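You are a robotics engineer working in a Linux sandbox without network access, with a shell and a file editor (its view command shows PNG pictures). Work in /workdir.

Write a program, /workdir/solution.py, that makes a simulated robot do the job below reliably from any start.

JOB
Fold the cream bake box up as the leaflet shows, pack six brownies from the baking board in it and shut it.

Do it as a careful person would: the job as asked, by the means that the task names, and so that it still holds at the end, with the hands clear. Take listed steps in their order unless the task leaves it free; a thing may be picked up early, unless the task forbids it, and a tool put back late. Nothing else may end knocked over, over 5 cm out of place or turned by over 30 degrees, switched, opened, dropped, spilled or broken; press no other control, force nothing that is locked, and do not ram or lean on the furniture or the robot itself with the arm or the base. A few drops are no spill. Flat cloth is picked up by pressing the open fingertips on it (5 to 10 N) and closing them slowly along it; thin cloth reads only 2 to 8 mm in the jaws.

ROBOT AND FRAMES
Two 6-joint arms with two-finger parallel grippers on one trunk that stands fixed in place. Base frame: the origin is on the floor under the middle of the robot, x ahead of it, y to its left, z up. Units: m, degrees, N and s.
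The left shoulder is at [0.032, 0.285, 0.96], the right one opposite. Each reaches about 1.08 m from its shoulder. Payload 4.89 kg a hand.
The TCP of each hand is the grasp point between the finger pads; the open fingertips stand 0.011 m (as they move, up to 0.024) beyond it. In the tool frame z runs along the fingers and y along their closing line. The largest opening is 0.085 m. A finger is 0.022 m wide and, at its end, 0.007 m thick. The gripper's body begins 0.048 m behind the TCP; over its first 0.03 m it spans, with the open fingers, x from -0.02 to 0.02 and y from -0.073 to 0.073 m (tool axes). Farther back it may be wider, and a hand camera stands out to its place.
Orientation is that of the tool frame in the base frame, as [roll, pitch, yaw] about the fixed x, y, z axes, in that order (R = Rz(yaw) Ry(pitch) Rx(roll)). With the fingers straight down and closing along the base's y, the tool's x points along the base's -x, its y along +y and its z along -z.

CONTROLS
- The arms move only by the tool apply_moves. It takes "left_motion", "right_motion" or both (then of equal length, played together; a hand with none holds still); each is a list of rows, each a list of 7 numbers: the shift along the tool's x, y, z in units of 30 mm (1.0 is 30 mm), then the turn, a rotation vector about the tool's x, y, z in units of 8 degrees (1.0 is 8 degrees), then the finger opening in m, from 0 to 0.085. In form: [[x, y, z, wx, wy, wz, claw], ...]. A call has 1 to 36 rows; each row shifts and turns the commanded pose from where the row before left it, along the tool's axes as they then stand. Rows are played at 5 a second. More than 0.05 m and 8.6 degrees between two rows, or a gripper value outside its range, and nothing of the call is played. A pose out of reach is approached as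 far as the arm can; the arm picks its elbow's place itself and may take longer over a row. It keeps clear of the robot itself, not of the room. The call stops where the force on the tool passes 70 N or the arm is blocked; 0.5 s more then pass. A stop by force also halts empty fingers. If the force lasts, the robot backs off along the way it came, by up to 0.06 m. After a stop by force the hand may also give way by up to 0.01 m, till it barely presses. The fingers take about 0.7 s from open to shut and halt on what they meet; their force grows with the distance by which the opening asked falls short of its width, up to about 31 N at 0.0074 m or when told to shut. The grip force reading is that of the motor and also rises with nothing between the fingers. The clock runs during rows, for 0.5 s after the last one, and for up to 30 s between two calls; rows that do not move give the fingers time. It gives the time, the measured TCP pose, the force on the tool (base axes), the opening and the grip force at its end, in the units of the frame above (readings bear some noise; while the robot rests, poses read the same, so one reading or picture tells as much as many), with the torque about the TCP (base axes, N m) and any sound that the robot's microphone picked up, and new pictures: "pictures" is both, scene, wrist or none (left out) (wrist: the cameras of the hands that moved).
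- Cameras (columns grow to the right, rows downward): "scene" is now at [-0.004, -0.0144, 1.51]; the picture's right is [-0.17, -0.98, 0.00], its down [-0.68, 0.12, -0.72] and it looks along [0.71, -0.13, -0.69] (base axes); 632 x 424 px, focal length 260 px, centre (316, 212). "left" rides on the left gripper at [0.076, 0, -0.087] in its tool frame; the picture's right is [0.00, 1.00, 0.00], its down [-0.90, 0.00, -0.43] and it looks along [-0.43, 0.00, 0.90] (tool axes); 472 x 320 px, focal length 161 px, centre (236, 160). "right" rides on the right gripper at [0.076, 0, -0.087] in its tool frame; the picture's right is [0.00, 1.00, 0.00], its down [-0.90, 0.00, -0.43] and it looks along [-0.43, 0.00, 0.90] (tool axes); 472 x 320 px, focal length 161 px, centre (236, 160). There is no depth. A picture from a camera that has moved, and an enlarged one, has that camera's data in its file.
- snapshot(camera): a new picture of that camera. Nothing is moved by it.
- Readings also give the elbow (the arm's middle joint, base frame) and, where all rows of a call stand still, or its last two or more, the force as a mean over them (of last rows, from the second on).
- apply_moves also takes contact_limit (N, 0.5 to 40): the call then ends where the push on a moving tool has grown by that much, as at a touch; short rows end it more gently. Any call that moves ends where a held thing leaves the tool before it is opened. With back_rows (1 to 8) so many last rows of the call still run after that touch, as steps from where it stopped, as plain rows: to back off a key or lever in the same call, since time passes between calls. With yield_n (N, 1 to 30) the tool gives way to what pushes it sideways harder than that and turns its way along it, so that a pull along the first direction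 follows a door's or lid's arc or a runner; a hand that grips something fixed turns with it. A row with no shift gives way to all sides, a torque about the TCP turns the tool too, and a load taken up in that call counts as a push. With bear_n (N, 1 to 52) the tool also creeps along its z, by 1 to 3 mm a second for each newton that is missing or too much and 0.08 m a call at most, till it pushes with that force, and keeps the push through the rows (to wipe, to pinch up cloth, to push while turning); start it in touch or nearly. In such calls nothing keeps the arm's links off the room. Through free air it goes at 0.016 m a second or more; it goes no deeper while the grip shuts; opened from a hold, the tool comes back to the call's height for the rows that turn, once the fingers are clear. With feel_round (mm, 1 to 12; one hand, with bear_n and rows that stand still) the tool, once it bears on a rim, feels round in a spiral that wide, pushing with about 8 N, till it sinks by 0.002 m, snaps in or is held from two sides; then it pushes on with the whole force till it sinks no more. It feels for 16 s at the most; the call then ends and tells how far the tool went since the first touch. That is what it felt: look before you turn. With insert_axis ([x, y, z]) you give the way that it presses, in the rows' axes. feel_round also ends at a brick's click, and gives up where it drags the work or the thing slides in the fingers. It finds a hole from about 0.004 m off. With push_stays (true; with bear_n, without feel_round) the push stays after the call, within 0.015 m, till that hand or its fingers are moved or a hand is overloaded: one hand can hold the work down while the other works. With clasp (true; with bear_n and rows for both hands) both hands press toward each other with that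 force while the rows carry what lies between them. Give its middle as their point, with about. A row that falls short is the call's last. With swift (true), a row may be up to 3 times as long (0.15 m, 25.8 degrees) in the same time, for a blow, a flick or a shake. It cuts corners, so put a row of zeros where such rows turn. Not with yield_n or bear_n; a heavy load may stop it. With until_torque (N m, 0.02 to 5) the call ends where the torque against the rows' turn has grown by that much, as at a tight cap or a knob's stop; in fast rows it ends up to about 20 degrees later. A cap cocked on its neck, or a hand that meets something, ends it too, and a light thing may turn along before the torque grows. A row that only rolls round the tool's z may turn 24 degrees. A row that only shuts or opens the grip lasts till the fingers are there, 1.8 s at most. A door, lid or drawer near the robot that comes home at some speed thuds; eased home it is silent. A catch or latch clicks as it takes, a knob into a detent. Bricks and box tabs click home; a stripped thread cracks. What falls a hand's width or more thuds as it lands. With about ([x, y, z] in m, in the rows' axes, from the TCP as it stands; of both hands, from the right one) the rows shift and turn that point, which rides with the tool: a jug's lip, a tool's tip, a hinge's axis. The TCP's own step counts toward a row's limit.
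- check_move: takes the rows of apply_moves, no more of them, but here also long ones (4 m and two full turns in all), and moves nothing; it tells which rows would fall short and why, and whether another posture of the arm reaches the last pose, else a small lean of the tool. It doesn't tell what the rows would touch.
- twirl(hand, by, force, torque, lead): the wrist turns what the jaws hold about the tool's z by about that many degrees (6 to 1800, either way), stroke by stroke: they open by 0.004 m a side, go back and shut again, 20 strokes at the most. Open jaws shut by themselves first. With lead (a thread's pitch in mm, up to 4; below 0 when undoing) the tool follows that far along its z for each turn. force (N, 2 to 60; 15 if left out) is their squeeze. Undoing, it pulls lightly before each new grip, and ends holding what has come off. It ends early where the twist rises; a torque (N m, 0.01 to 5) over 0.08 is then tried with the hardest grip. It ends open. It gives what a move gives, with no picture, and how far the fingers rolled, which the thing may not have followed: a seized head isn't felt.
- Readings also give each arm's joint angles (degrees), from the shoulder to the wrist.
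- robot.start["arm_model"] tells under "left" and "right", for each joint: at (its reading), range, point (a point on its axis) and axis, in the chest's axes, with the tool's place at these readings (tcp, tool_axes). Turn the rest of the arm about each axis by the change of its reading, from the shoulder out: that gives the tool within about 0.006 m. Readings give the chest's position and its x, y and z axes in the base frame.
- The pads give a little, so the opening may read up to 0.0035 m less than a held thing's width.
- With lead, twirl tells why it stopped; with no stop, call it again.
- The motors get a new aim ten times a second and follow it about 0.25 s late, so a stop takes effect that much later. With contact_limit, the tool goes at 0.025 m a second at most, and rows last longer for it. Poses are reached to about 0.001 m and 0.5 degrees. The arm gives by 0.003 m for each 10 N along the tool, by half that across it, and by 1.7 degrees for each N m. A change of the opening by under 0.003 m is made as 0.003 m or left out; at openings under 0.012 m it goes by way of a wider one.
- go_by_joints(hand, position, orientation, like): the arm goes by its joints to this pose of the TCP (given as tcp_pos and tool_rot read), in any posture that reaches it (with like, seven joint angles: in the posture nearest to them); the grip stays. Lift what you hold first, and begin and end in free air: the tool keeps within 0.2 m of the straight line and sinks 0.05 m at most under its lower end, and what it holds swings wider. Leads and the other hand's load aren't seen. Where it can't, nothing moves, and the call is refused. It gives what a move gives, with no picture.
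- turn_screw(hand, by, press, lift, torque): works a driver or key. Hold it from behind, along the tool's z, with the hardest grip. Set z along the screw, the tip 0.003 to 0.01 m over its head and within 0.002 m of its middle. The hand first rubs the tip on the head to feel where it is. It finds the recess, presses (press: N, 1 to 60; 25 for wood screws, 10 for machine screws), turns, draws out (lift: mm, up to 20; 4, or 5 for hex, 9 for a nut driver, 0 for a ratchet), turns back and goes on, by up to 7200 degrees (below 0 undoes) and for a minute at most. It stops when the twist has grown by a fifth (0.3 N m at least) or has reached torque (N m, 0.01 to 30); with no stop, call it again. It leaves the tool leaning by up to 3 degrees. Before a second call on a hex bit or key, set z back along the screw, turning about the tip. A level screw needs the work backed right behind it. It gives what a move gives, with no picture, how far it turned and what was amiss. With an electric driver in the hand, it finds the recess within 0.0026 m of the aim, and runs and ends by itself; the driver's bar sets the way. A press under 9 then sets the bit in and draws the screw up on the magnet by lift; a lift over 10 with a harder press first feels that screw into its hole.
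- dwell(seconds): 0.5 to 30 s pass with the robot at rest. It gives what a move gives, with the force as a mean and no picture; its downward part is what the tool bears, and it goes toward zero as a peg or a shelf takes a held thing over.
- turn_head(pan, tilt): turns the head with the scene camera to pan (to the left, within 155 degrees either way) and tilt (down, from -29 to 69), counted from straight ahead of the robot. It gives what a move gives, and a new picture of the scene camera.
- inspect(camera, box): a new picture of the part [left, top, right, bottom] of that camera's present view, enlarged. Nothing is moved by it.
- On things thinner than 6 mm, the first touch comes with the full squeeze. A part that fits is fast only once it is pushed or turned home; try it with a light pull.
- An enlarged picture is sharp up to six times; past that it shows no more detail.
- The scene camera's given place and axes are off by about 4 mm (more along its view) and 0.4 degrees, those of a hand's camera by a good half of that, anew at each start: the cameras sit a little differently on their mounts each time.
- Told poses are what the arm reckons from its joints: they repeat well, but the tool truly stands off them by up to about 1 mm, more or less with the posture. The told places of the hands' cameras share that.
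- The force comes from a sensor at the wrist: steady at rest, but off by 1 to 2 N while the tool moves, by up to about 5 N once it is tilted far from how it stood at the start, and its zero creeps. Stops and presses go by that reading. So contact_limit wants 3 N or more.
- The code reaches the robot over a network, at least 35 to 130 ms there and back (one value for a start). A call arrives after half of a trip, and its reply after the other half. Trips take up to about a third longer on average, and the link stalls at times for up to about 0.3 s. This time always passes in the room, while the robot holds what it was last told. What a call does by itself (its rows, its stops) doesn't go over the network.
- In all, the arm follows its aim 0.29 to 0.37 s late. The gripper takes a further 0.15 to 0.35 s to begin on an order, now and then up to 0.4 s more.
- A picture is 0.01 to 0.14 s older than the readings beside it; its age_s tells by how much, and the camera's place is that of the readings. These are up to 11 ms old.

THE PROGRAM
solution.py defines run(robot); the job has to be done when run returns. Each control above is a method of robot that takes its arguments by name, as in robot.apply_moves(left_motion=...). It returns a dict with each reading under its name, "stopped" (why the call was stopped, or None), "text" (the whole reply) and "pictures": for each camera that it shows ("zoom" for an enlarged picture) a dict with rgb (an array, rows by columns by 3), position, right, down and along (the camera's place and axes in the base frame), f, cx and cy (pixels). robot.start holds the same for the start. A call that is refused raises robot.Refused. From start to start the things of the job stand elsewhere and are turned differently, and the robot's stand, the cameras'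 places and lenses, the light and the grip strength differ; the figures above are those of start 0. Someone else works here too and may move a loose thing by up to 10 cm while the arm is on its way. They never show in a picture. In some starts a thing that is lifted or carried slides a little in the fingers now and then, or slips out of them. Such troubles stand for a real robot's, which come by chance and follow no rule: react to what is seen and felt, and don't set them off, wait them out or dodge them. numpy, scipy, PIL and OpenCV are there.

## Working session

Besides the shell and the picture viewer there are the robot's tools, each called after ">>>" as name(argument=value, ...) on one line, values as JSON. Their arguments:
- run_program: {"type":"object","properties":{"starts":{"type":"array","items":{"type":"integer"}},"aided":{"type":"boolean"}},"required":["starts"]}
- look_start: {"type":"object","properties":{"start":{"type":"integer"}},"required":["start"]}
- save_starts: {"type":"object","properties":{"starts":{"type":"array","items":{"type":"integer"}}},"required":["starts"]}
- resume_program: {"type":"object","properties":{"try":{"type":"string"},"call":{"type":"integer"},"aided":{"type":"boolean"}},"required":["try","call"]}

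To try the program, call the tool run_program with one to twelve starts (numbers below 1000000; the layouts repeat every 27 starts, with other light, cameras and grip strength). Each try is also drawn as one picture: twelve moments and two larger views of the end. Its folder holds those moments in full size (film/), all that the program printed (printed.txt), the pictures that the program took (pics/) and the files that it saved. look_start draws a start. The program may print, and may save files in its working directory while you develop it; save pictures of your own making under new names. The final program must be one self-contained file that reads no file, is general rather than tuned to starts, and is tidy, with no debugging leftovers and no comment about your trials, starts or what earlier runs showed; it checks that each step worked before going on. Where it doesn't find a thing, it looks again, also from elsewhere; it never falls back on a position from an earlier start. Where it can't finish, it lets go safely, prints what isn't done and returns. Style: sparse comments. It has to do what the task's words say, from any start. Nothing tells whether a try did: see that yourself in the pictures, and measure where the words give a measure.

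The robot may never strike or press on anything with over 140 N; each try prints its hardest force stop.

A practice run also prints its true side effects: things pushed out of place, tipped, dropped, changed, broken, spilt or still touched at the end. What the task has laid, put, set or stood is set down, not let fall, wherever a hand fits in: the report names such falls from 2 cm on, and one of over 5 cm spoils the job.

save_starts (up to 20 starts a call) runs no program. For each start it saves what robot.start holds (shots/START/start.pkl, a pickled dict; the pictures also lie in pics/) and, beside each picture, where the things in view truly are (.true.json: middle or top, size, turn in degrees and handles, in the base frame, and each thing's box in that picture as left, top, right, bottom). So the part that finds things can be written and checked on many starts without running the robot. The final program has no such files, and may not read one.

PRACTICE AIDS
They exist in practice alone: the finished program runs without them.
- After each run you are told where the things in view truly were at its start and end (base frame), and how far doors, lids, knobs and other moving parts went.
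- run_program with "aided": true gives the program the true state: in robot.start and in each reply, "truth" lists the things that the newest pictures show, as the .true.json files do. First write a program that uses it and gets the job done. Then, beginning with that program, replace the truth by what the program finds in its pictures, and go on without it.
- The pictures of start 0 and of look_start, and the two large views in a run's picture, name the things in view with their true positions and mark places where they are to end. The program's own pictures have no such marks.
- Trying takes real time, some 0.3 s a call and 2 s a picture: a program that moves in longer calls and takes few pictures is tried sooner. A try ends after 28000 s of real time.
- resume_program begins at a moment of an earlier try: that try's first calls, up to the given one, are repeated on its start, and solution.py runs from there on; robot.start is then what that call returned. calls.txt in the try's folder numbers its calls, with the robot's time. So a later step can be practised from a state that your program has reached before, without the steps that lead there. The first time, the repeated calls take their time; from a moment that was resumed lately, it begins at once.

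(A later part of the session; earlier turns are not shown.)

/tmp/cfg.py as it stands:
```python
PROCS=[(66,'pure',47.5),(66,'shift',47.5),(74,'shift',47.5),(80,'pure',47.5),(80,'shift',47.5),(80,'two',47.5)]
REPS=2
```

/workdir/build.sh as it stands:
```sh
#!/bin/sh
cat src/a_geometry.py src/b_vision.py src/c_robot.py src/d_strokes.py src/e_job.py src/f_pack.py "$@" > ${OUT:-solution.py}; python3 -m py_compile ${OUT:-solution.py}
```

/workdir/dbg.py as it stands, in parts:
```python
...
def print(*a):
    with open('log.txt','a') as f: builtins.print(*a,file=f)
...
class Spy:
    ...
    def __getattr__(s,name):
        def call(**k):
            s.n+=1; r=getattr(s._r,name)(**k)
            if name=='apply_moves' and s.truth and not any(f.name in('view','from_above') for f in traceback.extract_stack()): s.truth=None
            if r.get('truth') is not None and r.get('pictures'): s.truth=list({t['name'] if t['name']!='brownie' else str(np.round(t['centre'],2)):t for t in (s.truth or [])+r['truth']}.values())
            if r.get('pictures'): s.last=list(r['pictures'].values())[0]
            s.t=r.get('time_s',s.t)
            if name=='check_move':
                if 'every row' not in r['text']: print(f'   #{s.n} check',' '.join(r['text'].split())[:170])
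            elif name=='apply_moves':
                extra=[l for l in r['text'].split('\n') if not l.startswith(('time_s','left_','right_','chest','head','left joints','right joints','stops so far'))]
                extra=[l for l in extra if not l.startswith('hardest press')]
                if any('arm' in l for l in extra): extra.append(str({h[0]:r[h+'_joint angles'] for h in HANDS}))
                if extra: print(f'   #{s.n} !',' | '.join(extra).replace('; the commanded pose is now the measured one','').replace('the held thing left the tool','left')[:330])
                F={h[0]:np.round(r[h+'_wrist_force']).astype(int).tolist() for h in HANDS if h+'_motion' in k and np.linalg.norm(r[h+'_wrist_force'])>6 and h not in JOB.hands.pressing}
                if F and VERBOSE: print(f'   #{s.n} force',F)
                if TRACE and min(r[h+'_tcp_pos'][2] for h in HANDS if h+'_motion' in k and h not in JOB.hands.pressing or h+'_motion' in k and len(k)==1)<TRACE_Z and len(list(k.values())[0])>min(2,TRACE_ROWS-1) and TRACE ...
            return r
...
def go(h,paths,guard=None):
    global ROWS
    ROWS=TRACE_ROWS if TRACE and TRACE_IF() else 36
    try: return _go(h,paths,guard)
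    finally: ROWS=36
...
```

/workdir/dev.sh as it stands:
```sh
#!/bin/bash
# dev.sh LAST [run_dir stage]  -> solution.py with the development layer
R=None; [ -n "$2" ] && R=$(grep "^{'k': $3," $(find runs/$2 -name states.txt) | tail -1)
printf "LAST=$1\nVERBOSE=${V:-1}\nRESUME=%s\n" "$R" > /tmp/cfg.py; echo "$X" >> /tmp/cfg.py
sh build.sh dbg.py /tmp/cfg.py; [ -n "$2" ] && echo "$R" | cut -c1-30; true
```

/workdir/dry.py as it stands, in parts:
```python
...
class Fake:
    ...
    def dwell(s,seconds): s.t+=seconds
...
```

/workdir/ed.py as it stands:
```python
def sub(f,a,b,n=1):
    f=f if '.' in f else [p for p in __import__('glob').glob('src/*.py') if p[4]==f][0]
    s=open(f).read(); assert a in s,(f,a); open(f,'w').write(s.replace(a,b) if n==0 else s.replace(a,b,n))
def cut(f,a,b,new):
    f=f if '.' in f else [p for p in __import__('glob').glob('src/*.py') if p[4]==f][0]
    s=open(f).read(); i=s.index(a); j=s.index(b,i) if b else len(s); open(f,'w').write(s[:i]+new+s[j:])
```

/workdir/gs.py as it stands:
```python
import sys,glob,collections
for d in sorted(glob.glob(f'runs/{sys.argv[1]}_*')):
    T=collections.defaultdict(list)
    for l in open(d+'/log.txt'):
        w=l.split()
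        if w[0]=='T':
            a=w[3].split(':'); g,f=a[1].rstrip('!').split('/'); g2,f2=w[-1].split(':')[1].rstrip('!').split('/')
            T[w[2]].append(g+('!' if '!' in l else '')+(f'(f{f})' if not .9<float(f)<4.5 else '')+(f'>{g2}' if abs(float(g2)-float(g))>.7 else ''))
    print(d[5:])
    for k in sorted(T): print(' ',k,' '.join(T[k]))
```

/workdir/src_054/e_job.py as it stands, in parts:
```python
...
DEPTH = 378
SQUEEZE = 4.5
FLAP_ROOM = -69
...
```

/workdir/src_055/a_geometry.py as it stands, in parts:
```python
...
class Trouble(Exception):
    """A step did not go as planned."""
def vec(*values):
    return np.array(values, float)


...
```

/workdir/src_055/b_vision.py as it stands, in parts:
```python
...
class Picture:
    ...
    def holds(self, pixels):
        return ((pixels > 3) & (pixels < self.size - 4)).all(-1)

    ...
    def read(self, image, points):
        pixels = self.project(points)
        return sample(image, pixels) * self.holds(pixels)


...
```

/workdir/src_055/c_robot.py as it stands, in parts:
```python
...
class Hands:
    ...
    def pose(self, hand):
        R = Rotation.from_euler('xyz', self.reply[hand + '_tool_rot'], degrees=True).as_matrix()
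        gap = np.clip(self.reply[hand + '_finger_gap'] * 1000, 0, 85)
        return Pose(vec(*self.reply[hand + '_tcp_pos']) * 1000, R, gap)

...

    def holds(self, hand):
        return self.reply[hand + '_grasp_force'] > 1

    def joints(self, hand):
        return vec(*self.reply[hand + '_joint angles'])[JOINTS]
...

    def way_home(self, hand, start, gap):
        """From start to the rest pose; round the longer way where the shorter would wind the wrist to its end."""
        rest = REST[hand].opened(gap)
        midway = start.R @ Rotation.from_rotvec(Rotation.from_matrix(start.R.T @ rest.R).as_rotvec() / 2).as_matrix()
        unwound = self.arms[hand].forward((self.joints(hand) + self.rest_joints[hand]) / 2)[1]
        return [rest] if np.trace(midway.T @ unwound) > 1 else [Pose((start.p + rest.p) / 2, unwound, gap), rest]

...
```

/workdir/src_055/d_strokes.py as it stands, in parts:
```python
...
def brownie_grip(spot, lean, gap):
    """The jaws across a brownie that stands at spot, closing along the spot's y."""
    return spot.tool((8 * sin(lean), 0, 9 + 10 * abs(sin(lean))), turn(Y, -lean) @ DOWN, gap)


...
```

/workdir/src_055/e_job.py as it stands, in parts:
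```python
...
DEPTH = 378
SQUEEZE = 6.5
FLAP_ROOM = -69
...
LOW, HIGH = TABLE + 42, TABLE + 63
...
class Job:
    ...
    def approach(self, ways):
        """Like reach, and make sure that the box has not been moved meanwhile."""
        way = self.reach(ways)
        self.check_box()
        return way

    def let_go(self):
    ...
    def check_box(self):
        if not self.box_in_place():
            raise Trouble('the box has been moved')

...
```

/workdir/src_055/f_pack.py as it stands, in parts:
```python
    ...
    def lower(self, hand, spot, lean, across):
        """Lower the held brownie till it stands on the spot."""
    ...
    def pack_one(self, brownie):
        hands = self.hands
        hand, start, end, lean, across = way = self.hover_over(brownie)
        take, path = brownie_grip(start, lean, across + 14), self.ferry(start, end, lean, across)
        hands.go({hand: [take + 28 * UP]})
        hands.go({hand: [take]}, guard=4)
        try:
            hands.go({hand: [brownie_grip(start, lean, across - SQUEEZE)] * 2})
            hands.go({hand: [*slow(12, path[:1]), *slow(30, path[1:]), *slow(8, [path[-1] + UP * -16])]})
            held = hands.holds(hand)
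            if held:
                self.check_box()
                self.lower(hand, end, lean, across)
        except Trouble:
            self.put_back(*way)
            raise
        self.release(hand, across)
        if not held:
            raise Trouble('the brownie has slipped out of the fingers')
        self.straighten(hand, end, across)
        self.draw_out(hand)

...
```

>>> run_program(starts=[105,108,120], aided=true)

```text
start 105: the program ran to its end; ended at 404 s after 284 calls; force stops 0; side effects: none; picture: runs/062_start105/film.png
truly, at the start (base frame, m): cream bake box middle [0.845, 0.084, 0.741], turned -10.0 degrees; brownie middle [0.834, -0.331, 0.761], turned -24.0 degrees; cream bake box inside top [0.845, 0.086, 0.743], turned -10.0 degrees; brownie middle [0.869, -0.255, 0.761], turned -25.0 degrees; brownie middle [0.904, -0.362, 0.761], turned -27.0 degrees; brownie middle [0.8, -0.406, 0.761], turned -25.0 degrees; brownie middle [0.869, -0.438, 0.761], turned -29.0 degrees; brownie middle [0.938, -0.287, 0.761], turned -21.0 degrees; cream bake box left side middle [0.734, 0.103, 0.741], turned to 0.0 degrees (shut 90.0, open 0.0); cream bake box left front ear middle [0.715, -0.013, 0.741], turned to -0.0 degrees (shut 90.0, open 0.0); cream bake box left back ear middle [0.754, 0.218, 0.741], turned to 0.0 degrees (shut 90.0, open 0.0); cream bake box front wall middle [0.825, -0.032, 0.741], turned to -0.0 degrees (shut 90.0, open 0.0); cream bake box wall top middle [0.821, -0.06, 0.741], turned to -0.0 degrees (shut 90.0, open 0.0); cream bake box inner wall middle [0.816, -0.088, 0.741], turned to 0.0 degrees (shut 90.0, open 0.0); cream bake box back wall middle [0.864, 0.2, 0.741], turned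 to -0.0 degrees (shut 90.0, open 0.0); cream bake box left lid wing middle [0.783, 0.33, 0.741], turned to 0.0 degrees (shut 90.0, open 0.0)
truly, at the end (base frame, m): cream bake box middle [0.845, 0.084, 0.741], turned -10.0 degrees; brownie middle [0.837, -0.332, 0.761], turned -24.0 degrees; cream bake box inside top [0.845, 0.086, 0.743], turned -10.0 degrees; brownie middle [0.871, -0.256, 0.761], turned -25.0 degrees; brownie middle [0.907, -0.364, 0.761], turned -27.0 degrees; brownie middle [0.802, -0.408, 0.761], turned -25.0 degrees; brownie middle [0.871, -0.441, 0.761], turned -29.0 degrees; brownie middle [0.94, -0.288, 0.761], turned -21.0 degrees; baking board middle [0.869, -0.347, 0.745], turned -25.0 degrees; cream bake box inner wall middle [0.816, -0.088, 0.741], turned to 0.0 degrees (shut 90.0, open 0.0); cream bake box right front ear middle [0.936, -0.051, 0.741], turned to -0.0 degrees (shut 90.0, open 0.0); cream bake box wall top middle [0.821, -0.06, 0.741], turned to -0.0 degrees (shut 90.0, open 0.0); cream bake box front wall middle [0.825, -0.032, 0.741], turned to -0.0 degrees (shut 90.0, open 0.0); cream bake box left front ear middle [0.715, -0.013, 0.741], turned to -0.0 degrees (shut 90.0, open 0.0); cream bake box right side middle [0.955, 0.065, 0.741], turned to 0.0 degrees (shut 90.0, open 0.0); leaflet middle [1.22, 0.019, 0.873], turned -83.0 degrees
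truly, parts that move: cream bake box left side turns from 90 (shut) to 0 (open) degrees: 0 at the start, 0 to 0 on the way, 0 at the end; cream bake box left front ear turns from 90 (shut) to 0 (open) degrees: -0 at the start, -0 to -0 on the way, -0 at the end; cream bake box left back ear turns from 90 (shut) to 0 (open) degrees: 0 at the start, 0 to 0 on the way, 0 at the end; cream bake box front wall turns from 90 (shut) to 0 (open) degrees: -0 at the start, -0 to -0 on the way, -0 at the end; cream bake box wall top turns from 90 (shut) to 0 (open) degrees: -0 at the start, -0 to -0 on the way, -0 at the end; cream bake box inner wall turns from 90 (shut) to 0 (open) degrees: 0 at the start, 0 to 0 on the way, 0 at the end; cream bake box back wall turns from 90 (shut) to 0 (open) degrees: -0 at the start, -0 to -0 on the way, -0 at the end; cream bake box left lid wing turns from 90 (shut) to 0 (open) degrees: 0 at the start, 0 to 0 on the way, 0 at the end

start 108: the program ran to its end; ended at 418 s after 284 calls; force stops 0; side effects: none; picture: runs/062_start108/film.png
truly, at the start (base frame, m): cream bake box middle [0.768, 0.037, 0.741], turned 31.0 degrees; brownie middle [0.967, -0.33, 0.761], turned -132.0 degrees; cream bake box inside top [0.767, 0.038, 0.743], turned 31.0 degrees; brownie middle [0.855, -0.33, 0.761], turned -134.0 degrees; brownie middle [0.845, -0.218, 0.761], turned -132.0 degrees; brownie middle [0.794, -0.274, 0.761], turned -137.0 degrees; brownie middle [0.906, -0.274, 0.761], turned -132.0 degrees; brownie middle [0.916, -0.386, 0.761], turned -129.0 degrees; cream bake box left lid wing middle [0.562, 0.184, 0.741], turned to 0.0 degrees (shut 90.0, open 0.0); cream bake box left back ear middle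 [0.612, 0.08, 0.741], turned to 0.0 degrees (shut 90.0, open 0.0); cream bake box lid middle [0.651, 0.234, 0.741], turned to -0.0 degrees (shut 90.0, open 0.0); cream bake box back wall middle [0.708, 0.138, 0.741], turned to -0.0 degrees (shut 90.0, open 0.0); cream bake box left side middle [0.672, -0.021, 0.741], turned to 0.0 degrees (shut 90.0, open 0.0); cream bake box lid flap middle [0.596, 0.326, 0.741], turned to 0.0 degrees (shut 90.0, open 0.0); cream bake box right lid wing middle [0.737, 0.289, 0.741], turned to 0.0 degrees (shut 90.0, open 0.0); cream bake box right back ear middle [0.805, 0.194, 0.741], turned to 0.0 degrees (shut 90.0, open 0.0)
truly, at the end (base frame, m): cream bake box middle [0.768, 0.037, 0.741], turned 31.0 degrees; brownie middle [0.968, -0.329, 0.761], turned -132.0 degrees; cream bake box inside top [0.767, 0.038, 0.743], turned 31.0 degrees; brownie middle [0.856, -0.33, 0.761], turned -134.0 degrees; brownie middle [0.845, -0.217, 0.761], turned -132.0 degrees; brownie middle [0.794, -0.274, 0.761], turned -137.0 degrees; brownie middle [0.907, -0.273, 0.761], turned -132.0 degrees; brownie middle [0.917, -0.385, 0.761], turned -129.0 degrees; baking board middle [0.88, -0.302, 0.745], turned -132.0 degrees; cream bake box inner wall middle [0.858, -0.113, 0.741], turned to -0.0 degrees (shut 90.0, open 0.0); cream bake box wall top middle [0.843, -0.089, 0.741], turned to -0.0 degrees (shut 90.0, open 0.0); cream bake box left front ear middle [0.732, -0.122, 0.741], turned to -0.0 degrees (shut 90.0, open 0.0); cream bake box front wall middle [0.828, -0.064, 0.741], turned to -0.0 degrees (shut 90.0, open 0.0); cream bake box lid flap middle [0.596, 0.326, 0.741], turned to 0.0 degrees (shut 90.0, open 0.0); cream bake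 box right front ear middle [0.925, -0.007, 0.741], turned to -0.0 degrees (shut 90.0, open 0.0)
truly, parts that move: cream bake box left lid wing turns from 90 (shut) to 0 (open) degrees: 0 at the start, 0 to 0 on the way, 0 at the end; cream bake box left back ear turns from 90 (shut) to 0 (open) degrees: 0 at the start, 0 to 0 on the way, 0 at the end; cream bake box lid turns from 90 (shut) to 0 (open) degrees: -0 at the start, -0 to -0 on the way, -0 at the end; cream bake box back wall turns from 90 (shut) to 0 (open) degrees: -0 at the start, -0 to -0 on the way, -0 at the end; cream bake box left side turns from 90 (shut) to 0 (open) degrees: 0 at the start, 0 to 0 on the way, 0 at the end; cream bake box lid flap turns from 90 (shut) to 0 (open) degrees: 0 at the start, 0 to 0 on the way, 0 at the end; cream bake box right lid wing turns from 90 (shut) to 0 (open) degrees: 0 at the start, 0 to 0 on the way, 0 at the end; cream bake box right back ear turns from 90 (shut) to 0 (open) degrees: 0 at the start, 0 to 0 on the way, 0 at the end

start 120: the program ran to its end; ended at 398 s after 284 calls; force stops 0; side effects: none; picture: runs/062_start120/film.png
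truly, at the start (base frame, m): cream bake box middle [0.865, 0.316, 0.741], turned 24.0 degrees; brownie middle [0.89, -0.079, 0.761], turned -38.0 degrees; cream bake box inside top [0.864, 0.318, 0.743], turned 24.0 degrees; brownie middle [0.779, -0.092, 0.761], turned -41.0 degrees; brownie middle [0.724, -0.155, 0.761], turned -41.0 degrees; brownie middle [0.836, -0.141, 0.761], turned -43.0 degrees; brownie middle [0.833, -0.029, 0.761], turned -41.0 degrees; brownie middle [0.782, -0.204, 0.761], turned -45.0 degrees; baking board middle [0.807, -0.117, 0.745], turned -41.0 degrees; cream bake box left side middle [0.762, 0.271, 0.741], turned to 0.0 degrees (shut 90.0, open 0.0); cream bake box left back ear middle [0.715, 0.378, 0.741], turned to 0.0 degrees (shut 90.0, open 0.0); cream bake box left front ear middle [0.81, 0.164, 0.741], turned to -0.0 degrees (shut 90.0, open 0.0)
truly, at the end (base frame, m): cream bake box middle [0.865, 0.316, 0.741], turned 24.0 degrees; brownie middle [0.892, -0.08, 0.761], turned -38.0 degrees; cream bake box inside top [0.864, 0.318, 0.743], turned 24.0 degrees; brownie middle [0.78, -0.093, 0.761], turned -41.0 degrees; brownie middle [0.726, -0.157, 0.761], turned -41.0 degrees; brownie middle [0.837, -0.142, 0.761], turned -43.0 degrees; brownie middle [0.834, -0.03, 0.761], turned -41.0 degrees; brownie middle [0.783, -0.205, 0.761], turned -45.0 degrees; baking board middle [0.807, -0.117, 0.745], turned -41.0 degrees; cream bake box inner wall middle [0.935, 0.157, 0.741], turned to 0.0 degrees (shut 90.0, open 0.0); cream bake box left front ear middle [0.81, 0.164, 0.741], turned to -0.0 degrees (shut 90.0, open 0.0); cream bake box wall top middle [0.924, 0.183, 0.741], turned to -0.0 degrees (shut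 90.0, open 0.0); cream bake box front wall middle [0.912, 0.209, 0.741], turned to -0.0 degrees (shut 90.0, open 0.0); cream bake box left lid wing middle [0.677, 0.488, 0.741], turned to 0.0 degrees (shut 90.0, open 0.0); cream bake box lid flap middle [0.729, 0.624, 0.741], turned to 0.0 degrees (shut 90.0, open 0.0); cream bake box right front ear middle [1.015, 0.254, 0.741], turned to -0.0 degrees (shut 90.0, open 0.0)
truly, parts that move: cream bake box left side turns from 90 (shut) to 0 (open) degrees: 0 at the start, 0 to 0 on the way, 0 at the end; cream bake box left back ear turns from 90 (shut) to 0 (open) degrees: 0 at the start, 0 to 0 on the way, 0 at the end; cream bake box left front ear turns from 90 (shut) to 0 (open) degrees: -0 at the start, -0 to -0 on the way, -0 at the end; cream bake box left lid wing turns from 90 (shut) to 0 (open) degrees: 0 at the start, 0 to 0 on the way, 0 at the end; cream bake box lid flap turns from 90 (shut) to 0 (open) degrees: 0 at the start, 0 to 0 on the way, 0 at the end; cream bake box lid turns from 90 (shut) to 0 (open) degrees: 0 at the start, 0 to 0 on the way, 0 at the end; cream bake box back wall turns from 90 (shut) to 0 (open) degrees: -0 at the start, -0 to -0 on the way, -0 at the end; cream bake box right lid wing turns from 90 (shut) to 0 (open) degrees: 0 at the start, 0 to 0 on the way, 0 at the end
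```

```bash
cd /workdir; cp final_055.py solution.py; python3 gs.py 062
```

```text
062_start105
  66pure47.5 47.3 47.9 48.8! 47.9 47.9 47.3 47.9 47.9 47.6 48.8! 47.9 46.7
  66shift47.5 47.9 47.3 47.9 47.3 47.3(f0.2) 47.3 41.7(f12.2)>48.5 47.3(f0.0) 47.9 47.3 47.9 47.9
  74shift47.5 41.1(f12.5)>47.9 47.3 47.3 47.3 48.5 41.1(f11.5)>48.5 47.9 47.3 43.5(f19.5)>46.7 47.3 47.3 47.3
  80pure47.5 47.6 47.3 47.3 47.9! 47.9 46.7 47.9 48.8!>47.6 47.9 47.6 47.9 47.6
  80shift47.5 47.9 47.3 47.3 41.7(f11.9)>47.9 46.7 47.3 49.1>47.9 47.9 47.6 46.7 45.6(f0.1)>47.6 47.6
  80two47.5 47.3 47.9(f0.0) 47.3(f0.1)>46.4 47.6 48.5 47.9 47.3 47.3 47.9 47.9 46.4 47.9!
062_start108
  66pure47.5 48.4 48.4 48.4 48.4 48.4 48.4 48.4 48.4 48.4 48.4 48.4 48.4
  66shift47.5 48.4 48.4 48.4 48.4 48.4 48.4 48.4 48.4 48.4 48.4 48.4 48.4
  74shift47.5 48.4 48.4 48.4 48.4 48.4 48.4 48.4 48.4 48.4 48.4 48.4 48.4
  80pure47.5 48.4 48.4 48.4 48.4 48.4 48.4 48.4 48.4 48.4 48.4 48.4 48.4
  80shift47.5 48.4 48.4 48.4 48.4 48.4 48.4 48.4 48.4 48.4 48.4 48.4 48.4
  80two47.5 48.8 48.4 48.4 48.4 48.4 48.4 48.4 48.4 48.4 48.4 48.8 48.4
062_start120
  66pure47.5 48.0 47.6 48.0(f0.9) 47.2 48.0 48.0 46.7 47.2 46.7 46.7 48.0 48.0!
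  66shift47.5 47.6 48.0 46.7 46.7 41.3(f10.4)>48.0 50.0(f0.1)>48.8 46.4 47.6 46.7 47.2 46.4 47.2
  74shift47.5 48.0 46.7(f0.0) 47.2 46.7 46.7 46.4 48.0 46.7 47.6 41.3(f11.0)>47.6 48.0 47.2
  80pure47.5 48.8!>57.2 49.6!>50.8 47.2 46.7 46.4 48.0 46.4 46.4 48.0 47.2 48.0! 48.0!
  80shift47.5 41.6(f11.4)>49.2 48.0 47.6(f0.9) 46.7 41.3(f12.2)>48.0 47.2 41.6(f12.0)>47.6 48.0(f0.9) 43.6(f0.1)>47.6 46.7 41.3(f10.2)>47.6 46.4
  80two47.5 48.0 47.2(f0.1)>48.0 50.4(f0.2)>48.4 46.7 46.7 47.6 46.7 47.2 47.2 45.2(f0.1)>47.6 46.7 47.6
```

```bash
cd /workdir; for s in 120 105; do grep ^T runs/062_start$s/log.txt | awk '{sub("47.5","",$3); printf "%s %s %s;", ($2!=p?"\n"$2:""), $3,$4; p=$2}' | sed 's/shift/s/g;s/pure/p/g;s/two/t/g'; echo; done; grep ^T runs/062_start108/log.txt | head -12 | awk '{printf "%s %s; ",$3,$4}'
```

```text
 66p 1.3:48.0/1.5; 66s 1.4:47.6/2.2; 74s 1.4:48.0/1.0; 80p 2.2:48.8/1.9!; 80s 1.4:41.6/11.4; 80t 1.1:48.0/2.3; 80t 1.8:47.2/0.1; 66p 1.5:47.6/1.5; 66s 1.4:48.0/2.1; 74s 1.6:46.7/0.0; 80p 2.2:49.6/1.1!; 80s 1.4:48.0/1.8;
1 80t 1.7:50.4/0.2; 66p 1.5:48.0/0.9; 66s 1.4:46.7/2.0; 74s 1.5:47.2/2.0; 80p 1.9:47.2/1.3; 80s 1.5:47.6/0.9; 80s 1.5:46.7/2.0; 80t 1.6:46.7/1.8; 66p 1.4:47.2/1.5; 66s 1.5:46.7/1.2; 74s 1.5:46.7/1.9; 80p 1.8:46.7/1.6;
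2 80s 1.5:41.3/12.2; 80t 1.1:46.7/3.2; 66p 1.3:48.0/2.0; 66s 1.4:41.3/10.4; 74s 1.4:46.7/2.2; 80p 1.6:46.4/3.0; 80p 1.5:48.0/1.1; 80s 1.4:47.2/3.7; 80t 1.6:47.6/2.2; 66p 1.2:48.0/2.0; 66s 1.6:50.0/0.1; 74s 1.4:46.4/1.9;
3 80p 1.4:46.4/3.2; 80s 1.4:41.6/12.0; 80t 1.6:46.7/1.3; 66p 1.2:46.7/2.2; 66s 1.5:46.4/2.6; 74s 1.5:48.0/1.0; 74s 1.5:46.7/1.2; 80p 1.3:46.4/2.4; 80s 1.4:48.0/0.9; 80t 1.0:47.2/2.9; 66p 1.4:47.2/1.7; 66s 1.5:47.6/1.3;
4 74s 1.4:47.6/1.9; 80p 1.3:48.0/1.9; 80s 1.4:43.6/0.1; 80t 1.0:47.2/3.8; 66p 1.4:46.7/1.6; 66s 1.4:46.7/1.9; 66s 1.4:47.2/2.3; 74s 1.4:41.3/11.0; 80p 1.4:47.2/2.5; 80s 1.5:46.7/2.2; 80t 1.7:45.2/0.1; 66p 1.3:46.7/1.4;
5 66s 1.4:46.4/2.6; 74s 1.4:48.0/2.1; 80p 2.1:48.0/2.0!; 80s 1.4:41.3/10.2; 80t 1.7:46.7/2.7; 66p 1.4:48.0/1.6; 66p 2.4:48.0/1.5!; 66s 1.4:47.2/1.9; 74s 1.4:47.2/1.6; 80p 2.1:48.0/2.2!; 80s 1.4:46.4/1.9; 80t 1.6:47.6/1.1;
 66p 1.3:47.3/2.6; 66s 1.4:47.9/2.6; 74s 1.4:41.1/12.5; 80p 1.2:47.6/1.6; 80s 1.4:47.9/1.2; 80t 1.7:47.3/2.4; 80t 1.8:47.9/0.0; 66p 1.5:47.9/2.0; 66s 1.5:47.3/1.9; 74s 1.6:47.3/2.4; 80p 1.6:47.3/2.8; 80s 1.6:47.3/2.8;
1 80t 1.7:47.3/0.1; 66p 2.0:48.8/2.3!; 66s 1.4:47.9/2.2; 74s 1.5:47.3/2.8; 80p 1.7:47.3/2.9; 80s 1.4:47.3/3.2; 80s 1.6:41.7/11.9; 80t 1.6:47.6/1.7; 66p 1.3:47.9/1.5; 66s 1.5:47.3/3.0; 74s 1.5:47.3/2.5; 80p 2.0:47.9/2.7!;
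2 80s 1.4:46.7/3.0; 80t 1.6:48.5/1.9; 66p 1.5:47.9/2.7; 66s 1.5:47.3/0.2; 74s 1.5:48.5/2.0; 80p 1.4:47.9/1.8; 80p 1.4:46.7/2.4; 80s 1.4:47.3/2.8; 80t 1.7:47.9/1.2; 66p 1.3:47.3/2.3; 66s 1.5:47.3/2.1; 74s 1.4:41.1/11.5;
3 80p 1.3:47.9/2.1; 80s 1.5:49.1/1.3; 80t 1.6:47.3/2.5; 66p 1.2:47.9/2.2; 66s 1.4:41.7/12.2; 74s 1.4:47.9/2.6; 74s 1.6:47.3/2.3; 80p 2.0:48.8/2.2!; 80s 1.5:47.9/2.5; 80t 1.6:47.3/2.8; 66p 1.7:47.9/2.0; 66s 1.6:47.3/0.0;
4 74s 1.4:43.5/19.5; 80p 1.4:47.9/1.1; 80s 1.4:47.6/2.4; 80t 1.0:47.9/1.1; 66p 1.3:47.6/1.7; 66s 1.4:47.9/1.5; 66s 1.5:47.3/2.1; 74s 1.5:47.3/1.6; 80p 1.3:47.6/1.3; 80s 1.5:46.7/1.9; 80t 1.1:47.9/1.6; 66p 2.0:48.8/1.1!;
5 66s 1.5:47.9/1.8; 74s 1.4:47.3/2.2; 80p 1.5:47.9/2.3; 80s 1.4:45.6/0.1; 80t 1.6:46.4/2.7; 66p 1.3:47.9/1.4; 66p 1.5:46.7/2.2; 66s 1.5:47.9/2.2; 74s 1.5:47.3/1.7; 80p 1.6:47.6/1.5; 80s 1.4:47.6/1.5; 80t 2.1:47.9/1.7!;
66pure47.5 1.4:48.4/2.1; 66shift47.5 1.6:48.4/2.3; 74shift47.5 1.6:48.4/2.0; 80pure47.5 1.5:48.4/2.2; 80shift47.5 1.6:48.4/1.5; 80two47.5 1.1:48.8/2.8; 80two47.5 1.1:48.4/2.9; 66pure47.5 1.4:48.4/2.3; 66shift47.5 1.6:48.4/2.0; 74shift47.5 1.6:48.4/2.4; 80pure47.5 1.6:48.4/2.1; 80shift47.5 1.6:48.4/1.7; 
```

```bash
cd /workdir
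python3 - <<'E'
from ed import *
sub('e','SQUEEZE = 6.5','SQUEEZE = 4.5')
sub('c','''    def holds(self, hand):
        return self.reply[hand + '_grasp_force'] > 1

''','')
sub('c','''    def way_home(self''','''    def grip_softly(self, hand, pose):
        """Close on a soft thing and wait till the jaws, which may hunt for a while, hold it steadily."""
        self.go({hand: [pose] * 2})
        readings = []
        for _ in range(8):
            self.reply = self.robot.dwell(seconds=0.5)
            readings.append((self.pose(hand).gap, self.reply[hand + '_grasp_force']))
            gaps, forces = np.transpose(readings[-2:])
            if len(gaps) == 2 and np.ptp(gaps) < 0.7 and abs(gaps[1] - pose.gap) < 2.5 and 0.3 < min(forces) < 5:
                return
        raise Trouble('the grip does not settle')

    def way_home(self''')
sub('f','''            hands.go({hand: [brownie_grip(start, lean, across - SQUEEZE)] * 2})
''','''            hands.grip_softly(hand, brownie_grip(start, lean, across - SQUEEZE))
''')
sub('f','''            held = hands.holds(hand)
            if held:
                self.check_box()
                self.lower(hand, end, lean, across)
''','''            self.check_box()
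            self.lower(hand, end, lean, across)
''')
sub('f','''        if not held:
            raise Trouble('the brownie has slipped out of the fingers')
''','')
E
grep -n "def sub" -A12 ed.py | head -20
python3 - <<'E'
s=open('/workdir/dbg.py').read()
s=s.replace("""                if F and VERBOSE:""","""                for h in JOB.hands.pressing:
                    with open('pin.txt','a') as f: builtins.print(s.n,h[0],r['time_s'],len(k.get(h+'_motion',[])),np.round(np.linalg.norm(r[h+'_wrist_force']),1),r[h+'_wrist_force'],(JOB.hands.pose(h).p*0+vec(*r[h+'_tcp_pos'])*1000-JOB.hands.pressing[h].p).round(1),round(r[h+'_finger_gap']*1000,1),r[h+'_grasp_force'],[f.name for f in traceback.extract_stack() if f.name.startswith(('fold_','raise','bend','press','park','reach','pin'))],(r['stopped'] or '')[:60],[l for l in r['text'].split('\\n') if l.startswith('hardest')],file=f)
                if F and VERBOSE:""")
open('/workdir/dbg.py','w').write(s)
E
bash dev.sh 4
```

```text
1:def sub(f,a,b,n=1):
2-    f=f if '.' in f else [p for p in __import__('glob').glob('src/*.py') if p[4]==f][0]
3-    s=open(f).read(); assert a in s,(f,a); open(f,'w').write(s.replace(a,b) if n==0 else s.replace(a,b,n))
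4-def cut(f,a,b,new):
5-    f=f if '.' in f else [p for p in __import__('glob').glob('src/*.py') if p[4]==f][0]
6-    s=open(f).read(); i=s.index(a); j=s.index(b,i) if b else len(s); open(f,'w').write(s[:i]+new+s[j:])
```

>>> run_program(starts=[113,119,17], aided=true)

```text
start 113: the program ran to its end; ended at 328 s after 163 calls; force stops 0; side effects: none; picture: runs/063_start113/film.png
truly, at the start (base frame, m): cream bake box middle [0.763, 0.232, 0.741], turned -10.0 degrees; brownie middle [0.891, -0.125, 0.761], turned -9.0 degrees; cream bake box inside top [0.764, 0.233, 0.743], turned -10.0 degrees; brownie middle [0.952, -0.219, 0.761], turned -11.0 degrees; brownie middle [0.966, -0.137, 0.761], turned -6.0 degrees; brownie middle [0.864, -0.288, 0.761], turned -10.0 degrees; brownie middle [0.939, -0.301, 0.761], turned -14.0 degrees; brownie middle [0.877, -0.207, 0.761], turned -9.0 degrees; cream bake box left side middle [0.653, 0.251, 0.741], turned to 0.0 degrees (shut 90.0, open 0.0); cream bake box left front ear middle [0.632, 0.136, 0.741], turned to -0.0 degrees (shut 90.0, open 0.0); cream bake box left back ear middle [0.674, 0.366, 0.741], turned to 0.0 degrees (shut 90.0, open 0.0); cream bake box front wall middle [0.743, 0.116, 0.741], turned to -0.0 degrees (shut 90.0, open 0.0); cream bake box wall top middle [0.738, 0.088, 0.741], turned to -0.0 degrees (shut 90.0, open 0.0); cream bake box inner wall middle [0.733, 0.06, 0.741], turned to 0.0 degrees (shut 90.0, open 0.0); cream bake box back wall middle [0.784, 0.347, 0.741], turned to -0.0 degrees (shut 90.0, open 0.0); cream bake box left lid wing middle [0.704, 0.479, 0.741], turned to 0.0 degrees (shut 90.0, open 0.0)
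truly, at the end (base frame, m): cream bake box middle [0.636, 0.081, 0.741], turned -91.0 degrees; brownie middle [0.891, -0.125, 0.761], turned -9.0 degrees; cream bake box inside top [0.638, 0.081, 0.743], turned -91.0 degrees; brownie middle [0.952, -0.219, 0.761], turned -11.0 degrees; brownie middle [0.966, -0.137, 0.761], turned -6.0 degrees; brownie middle [0.864, -0.288, 0.761], turned -10.0 degrees; brownie middle [0.939, -0.301, 0.761], turned -14.0 degrees; brownie middle [0.877, -0.207, 0.761], turned -9.0 degrees
truly, parts that move: cream bake box left side turns from 90 (shut) to 0 (open) degrees: 0 at the start, 0 to 150.1 on the way, 90.2 at the end; cream bake box left front ear turns from 90 (shut) to 0 (open) degrees: -0 at the start, -40.7 to 91.3 on the way, 89.6 at the end; cream bake box left back ear turns from 90 (shut) to 0 (open) degrees: 0 at the start, -40.7 to 87.8 on the way, 87.6 at the end; cream bake box front wall turns from 90 (shut) to 0 (open) degrees: -0 at the start, -0.2 to 90.5 on the way, 89.6 at the end; cream bake box wall top turns from 90 (shut) to 0 (open) degrees: -0 at the start, -0 to 97.5 on the way, 79.1 at the end; cream bake box inner wall turns from 90 (shut) to 0 (open) degrees: 0 at the start, 0 to 100 on the way, 100 at the end; cream bake box back wall turns from 90 (shut) to 0 (open) degrees: -0 at the start, -0 to 0.3 on the way, 0.3 at the end; cream bake box left lid wing turns from 90 (shut) to 0 (open) degrees: 0 at the start, 0 to 0 on the way, 0 at the end

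start 119: the program ran to its end; ended at 346 s after 166 calls; force stops 0; side effects: none; picture: runs/063_start119/film.png
truly, at the start (base frame, m): cream bake box middle [0.832, 0.23, 0.741], turned 20.0 degrees; brownie middle [0.754, -0.125, 0.761], turned -25.0 degrees; cream bake box inside top [0.832, 0.232, 0.743], turned 20.0 degrees; brownie middle [0.857, -0.081, 0.761], turned -22.0 degrees; brownie middle [0.719, -0.2, 0.761], turned -25.0 degrees; brownie middle [0.788, -0.232, 0.761], turned -29.0 degrees; brownie middle [0.823, -0.156, 0.761], turned -27.0 degrees; brownie middle [0.788, -0.049, 0.761], turned -25.0 degrees; cream bake box left back ear middle [0.688, 0.303, 0.741], turned to 0.0 degrees (shut 90.0, open 0.0); cream bake box left lid wing middle [0.658, 0.415, 0.741], turned to 0.0 degrees (shut 90.0, open 0.0); cream bake box left side middle [0.727, 0.193, 0.741], turned to 0.0 degrees (shut 90.0, open 0.0); cream bake box back wall middle [0.793, 0.341, 0.741], turned to -0.0 degrees (shut 90.0, open 0.0); cream bake box lid middle [0.756, 0.446, 0.741], turned to 0.0 degrees (shut 90.0, open 0.0); cream bake box left front ear middle [0.766, 0.082, 0.741], turned to -0.0 degrees (shut 90.0, open 0.0); baking board middle [0.788, -0.141, 0.745], turned -25.0 degrees; cream bake box lid flap middle [0.72, 0.547, 0.741], turned to 0.0 degrees (shut 90.0, open 0.0)
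truly, at the end (base frame, m): cream bake box middle [0.638, 0.224, 0.742], turned -91.0 degrees; brownie middle [0.754, -0.125, 0.761], turned -25.0 degrees; cream bake box inside top [0.64, 0.224, 0.743], turned -91.0 degrees; brownie middle [0.857, -0.081, 0.761], turned -22.0 degrees; brownie middle [0.719, -0.2, 0.761], turned -25.0 degrees; brownie middle [0.788, -0.232, 0.761], turned -29.0 degrees; brownie middle [0.823, -0.156, 0.761], turned -27.0 degrees; brownie middle [0.788, -0.049, 0.761], turned -25.0 degrees; cream bake box left side middle [0.64, 0.31, 0.767], turned to 90.0 degrees (shut 90.0, open 0.0); cream bake box wall top middle [0.55, 0.225, 0.793], turned to 77.0 degrees (shut 90.0, open 0.0); cream bake box inner wall middle [0.554, 0.225, 0.769], turned to 102.0 degrees (shut 90.0, open 0.0); cream bake box front wall middle [0.547, 0.225, 0.767], turned to 89.6 degrees (shut 90.0, open 0.0); cream bake box left back ear middle [0.729, 0.28, 0.767], turned to 86.5 degrees (shut 90.0, open 0.0)
truly, parts that move: cream bake box left back ear turns from 90 (shut) to 0 (open) degrees: 0 at the start, -53.7 to 86.6 on the way, 86.5 at the end; cream bake box left lid wing turns from 90 (shut) to 0 (open) degrees: 0 at the start, 0 to 0.1 on the way, 0.1 at the end; cream bake box left side turns from 90 (shut) to 0 (open) degrees: 0 at the start, 0 to 153.6 on the way, 90 at the end; cream bake box back wall turns from 90 (shut) to 0 (open) degrees: -0 at the start, -0.2 to 0.1 on the way, -0 at the end; cream bake box lid turns from 90 (shut) to 0 (open) degrees: 0 at the start, 0 to 0 on the way, 0 at the end; cream bake box left front ear turns from 90 (shut) to 0 (open) degrees: -0 at the start, -53.8 to 90 on the way, 89.6 at the end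; cream bake box lid flap turns from 90 (shut) to 0 (open) degrees: 0 at the start, 0 to 0 on the way, 0 at the end; cream bake box right lid wing turns from 90 (shut) to 0 (open) degrees: 0 at the start, 0 to 0 on the way, 0 at the end

start 17: the program ran to its end; ended at 337 s after 165 calls; force stops 0; side effects: none; picture: runs/063_start17/film.png
truly, at the start (base frame, m): cream bake box middle [0.821, 0.234, 0.741], turned 14.0 degrees; brownie middle [0.858, -0.097, 0.761], turned 113.0 degrees; cream bake box inside top [0.821, 0.236, 0.743], turned 14.0 degrees; brownie middle [0.965, -0.131, 0.761], turned 115.0 degrees; brownie middle [0.89, -0.166, 0.761], turned 115.0 degrees; brownie middle [0.814, -0.2, 0.761], turned 115.0 degrees; brownie middle [0.933, -0.062, 0.761], turned 110.0 degrees; brownie middle [0.782, -0.131, 0.761], turned 118.0 degrees; cream bake box left side middle [0.712, 0.208, 0.741], turned to 0.0 degrees (shut 90.0, open 0.0); cream bake box left back ear middle [0.685, 0.321, 0.741], turned to 0.0 degrees (shut 90.0, open 0.0); cream bake box left front ear middle [0.74, 0.094, 0.741], turned to -0.0 degrees (shut 90.0, open 0.0); cream bake box back wall middle [0.793, 0.348, 0.741], turned to -0.0 degrees (shut 90.0, open 0.0); cream bake box left lid wing middle [0.667, 0.436, 0.741], turned to 0.0 degrees (shut 90.0, open 0.0); cream bake box front wall middle [0.849, 0.12, 0.741], turned to -0.0 degrees (shut 90.0, open 0.0); cream bake box wall top middle [0.856, 0.092, 0.741], turned to -0.0 degrees (shut 90.0, open 0.0); cream bake box inner wall middle [0.863, 0.065, 0.741], turned to 0.0 degrees (shut 90.0, open 0.0)
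truly, at the end (base frame, m): cream bake box middle [0.685, 0.161, 0.742], turned -91.0 degrees; brownie middle [0.858, -0.097, 0.761], turned 113.0 degrees; cream bake box inside top [0.687, 0.161, 0.743], turned -91.0 degrees; brownie middle [0.965, -0.131, 0.761], turned 115.0 degrees; brownie middle [0.89, -0.166, 0.761], turned 115.0 degrees; brownie middle [0.814, -0.2, 0.761], turned 115.0 degrees; brownie middle [0.933, -0.062, 0.761], turned 110.0 degrees; brownie middle [0.782, -0.131, 0.761], turned 118.0 degrees; cream bake box left side middle [0.686, 0.248, 0.767], turned to 90.0 degrees (shut 90.0, open 0.0)
truly, parts that move: cream bake box left side turns from 90 (shut) to 0 (open) degrees: 0 at the start, 0 to 142.3 on the way, 90 at the end; cream bake box left back ear turns from 90 (shut) to 0 (open) degrees: 0 at the start, -28.1 to 90.1 on the way, 88.6 at the end; cream bake box left front ear turns from 90 (shut) to 0 (open) degrees: -0 at the start, -28.1 to 90 on the way, 89.6 at the end; cream bake box back wall turns from 90 (shut) to 0 (open) degrees: -0 at the start, -0 to 0.1 on the way, -0 at the end; cream bake box left lid wing turns from 90 (shut) to 0 (open) degrees: 0 at the start, 0 to 0 on the way, 0 at the end; cream bake box front wall turns from 90 (shut) to 0 (open) degrees: -0 at the start, -0.1 to 90.5 on the way, 89.6 at the end; cream bake box wall top turns from 90 (shut) to 0 (open) degrees: -0 at the start, -0 to 97.5 on the way, 78 at the end; cream bake box inner wall turns from 90 (shut) to 0 (open) degrees: 0 at the start, 0 to 101 on the way, 101 at the end
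```

```bash
cd /workdir; cp final_054.py solution.py; d=$(ls -d runs/*_start113 | tail -1); echo $d; cat $d/pin.txt | sed -E "s/'//g; s/fold_sides, //; s/ +/ /g; s/hardest press//" | cut -c1-170
```

```text
runs/063_start113
49 l 70.0 25 35.5 [-6.6, -1.7, 34.8] [ 1.5 0.2 14.6] 45.6 9.8 [fold_first_side, fold_side, reach] []
50 l 77.9 36 32.5 [-2.8, -2.2, 32.3] [ 2.8 0.6 14.9] 44.8 7.2 [fold_first_side, fold_side] []
51 l 83.2 23 33.5 [-2.6, -2.0, 33.3] [ 3. 0.6 14.9] 44.8 7.5 [fold_first_side, fold_side] []
52 l 88.1 21 33.8 [-3.5, -1.2, 33.6] [ 3. 0.6 14.9] 44.8 6.9 [fold_first_side, fold_side, park] []
87 l 132.3 17 34.4 [-4.6, -0.4, 34.1] [ 1.9 0.1 14.8] 46.0 7.8 [fold_side, reach] []
88 l 140.2 36 33.6 [-4.2, 2.4, 33.2] [ 2.2 1.3 14.6] 46.0 8.0 [fold_side] []
89 l 146.3 23 34.1 [-4.2, 1.5, 33.8] [ 2.4 1.3 14.6] 46.0 7.9 [fold_side] []
90 l 149.8 14 33.7 [-4.0, 2.3, 33.4] [ 2.4 1.2 14.6] 46.0 8.1 [fold_side, park] []
104 r 171.4 13 31.7 [-3.8, -0.4, 31.5] [ 1.3 -0.2 14.8] 45.6 5.9 [fold_ears, reach] []
105 r 178.5 28 31.1 [-3.2, -0.1, 30.9] [ 1.5 -0. 14.8] 45.6 6.3 [fold_ears] []
106 r 181.6 12 30.9 [-2.4, -0.9, 30.8] [ 1.5 -0. 14.8] 45.6 6.3 [fold_ears, park] []
110 r 186.1 12 30.9 [-2.5, 0.6, 30.8] [ 1.5 0.1 14.8] 45.6 6.8 [fold_ears, reach] []
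111 r 192.4 28 30.4 [-2.2, 0.3, 30.3] [ 1.6 0.2 14.8] 45.6 6.8 [fold_ears] []
112 r 195.5 12 31.1 [-2.5, -0.3, 31.0] [ 1.6 0.2 14.8] 45.6 6.6 [fold_ears, park] []
126 l 218.5 17 35.9 [-7.3, 0.1, 35.1] [-0.7 0.2 14.8] 45.6 9.8 [fold_ears, reach] []
127 l 224.8 28 35.2 [-6.2, -0.6, 34.6] [-0.4 0.2 14.8] 45.6 9.2 [fold_ears] []
128 l 229.6 16 35.1 [-5.1, -0.3, 34.7] [-0.2 0.2 14.9] 45.2 8.4 [fold_ears, park] []
132 l 235.4 16 34.5 [-4.6, -0.5, 34.2] [-0. 0.2 15.1] 45.2 7.9 [fold_ears, reach] []
133 l 241.8 28 34.6 [-4.3, -0.1, 34.3] [ 0.2 0.2 15.1] 45.2 7.4 [fold_ears] []
134 l 246.6 16 35.2 [-5.1, -0.6, 34.8] [ 0.3 0.2 15.1] 45.2 7.7 [fold_ears, park] []
138 l 252.9 18 35.0 [-4.3, -0.6, 34.7] [ 0.5 0.2 15.1] 45.2 7.5 [fold_front, reach] []
139 l 257.6 20 35.0 [-4.7, 0.4, 34.7] [ 0.4 0.4 15.1] 45.2 7.8 [fold_front] []
140 l 261.6 16 34.7 [-5.1, -0.3, 34.3] [ 0.7 0.5 15. ] 45.2 7.4 [fold_front, park] []
144 l 267.6 19 35.5 [-4.6, -1.1, 35.2] [ 0.8 0.5 15. ] 45.2 7.4 [fold_front, reach] []
145 l 275.4 36 34.6 [-4.3, -0.7, 34.3] [ 0.9 0.4 15. ] 45.2 7.7 [fold_front] []
146 l 280.1 20 34.2 [-4.0, -0.8, 34.0] [ 1.1 0.4 15. ] 45.2 8.4 [fold_front] []
147 l 284.4 17 34.4 [-3.8, -0.4, 34.2] [ 0.8 0.4 15. ] 45.2 8.5 [fold_front, park] []
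151 l 290.4 20 34.3 [-3.8, -1.0, 34.1] [ 0.9 0.4 14.9] 45.2 7.8 [fold_front, reach] []
152 l 297.4 36 2.7 [-0.8, 0.8, 2.4] [ 1.8 0.6 15.7] 43.5 0.3 [fold_front] stopped in row 30 (right hand): the held thing left the tool []
153 l 305.9 36 34.4 [-2.5, -0.7, 34.3] [ 2.2 0.3 14.6] 45.6 8.6 [fold_front] []
154 l 306.8 1 34.5 [-2.3, -0.5, 34.4] [ 2.2 0.3 14.6] 45.6 8.2 [fold_front] []
155 l 310.9 17 35.3 [-3.4, 0.3, 35.1] [ 2.2 0.3 14.6] 45.6 8.9 [fold_front, park] []
```

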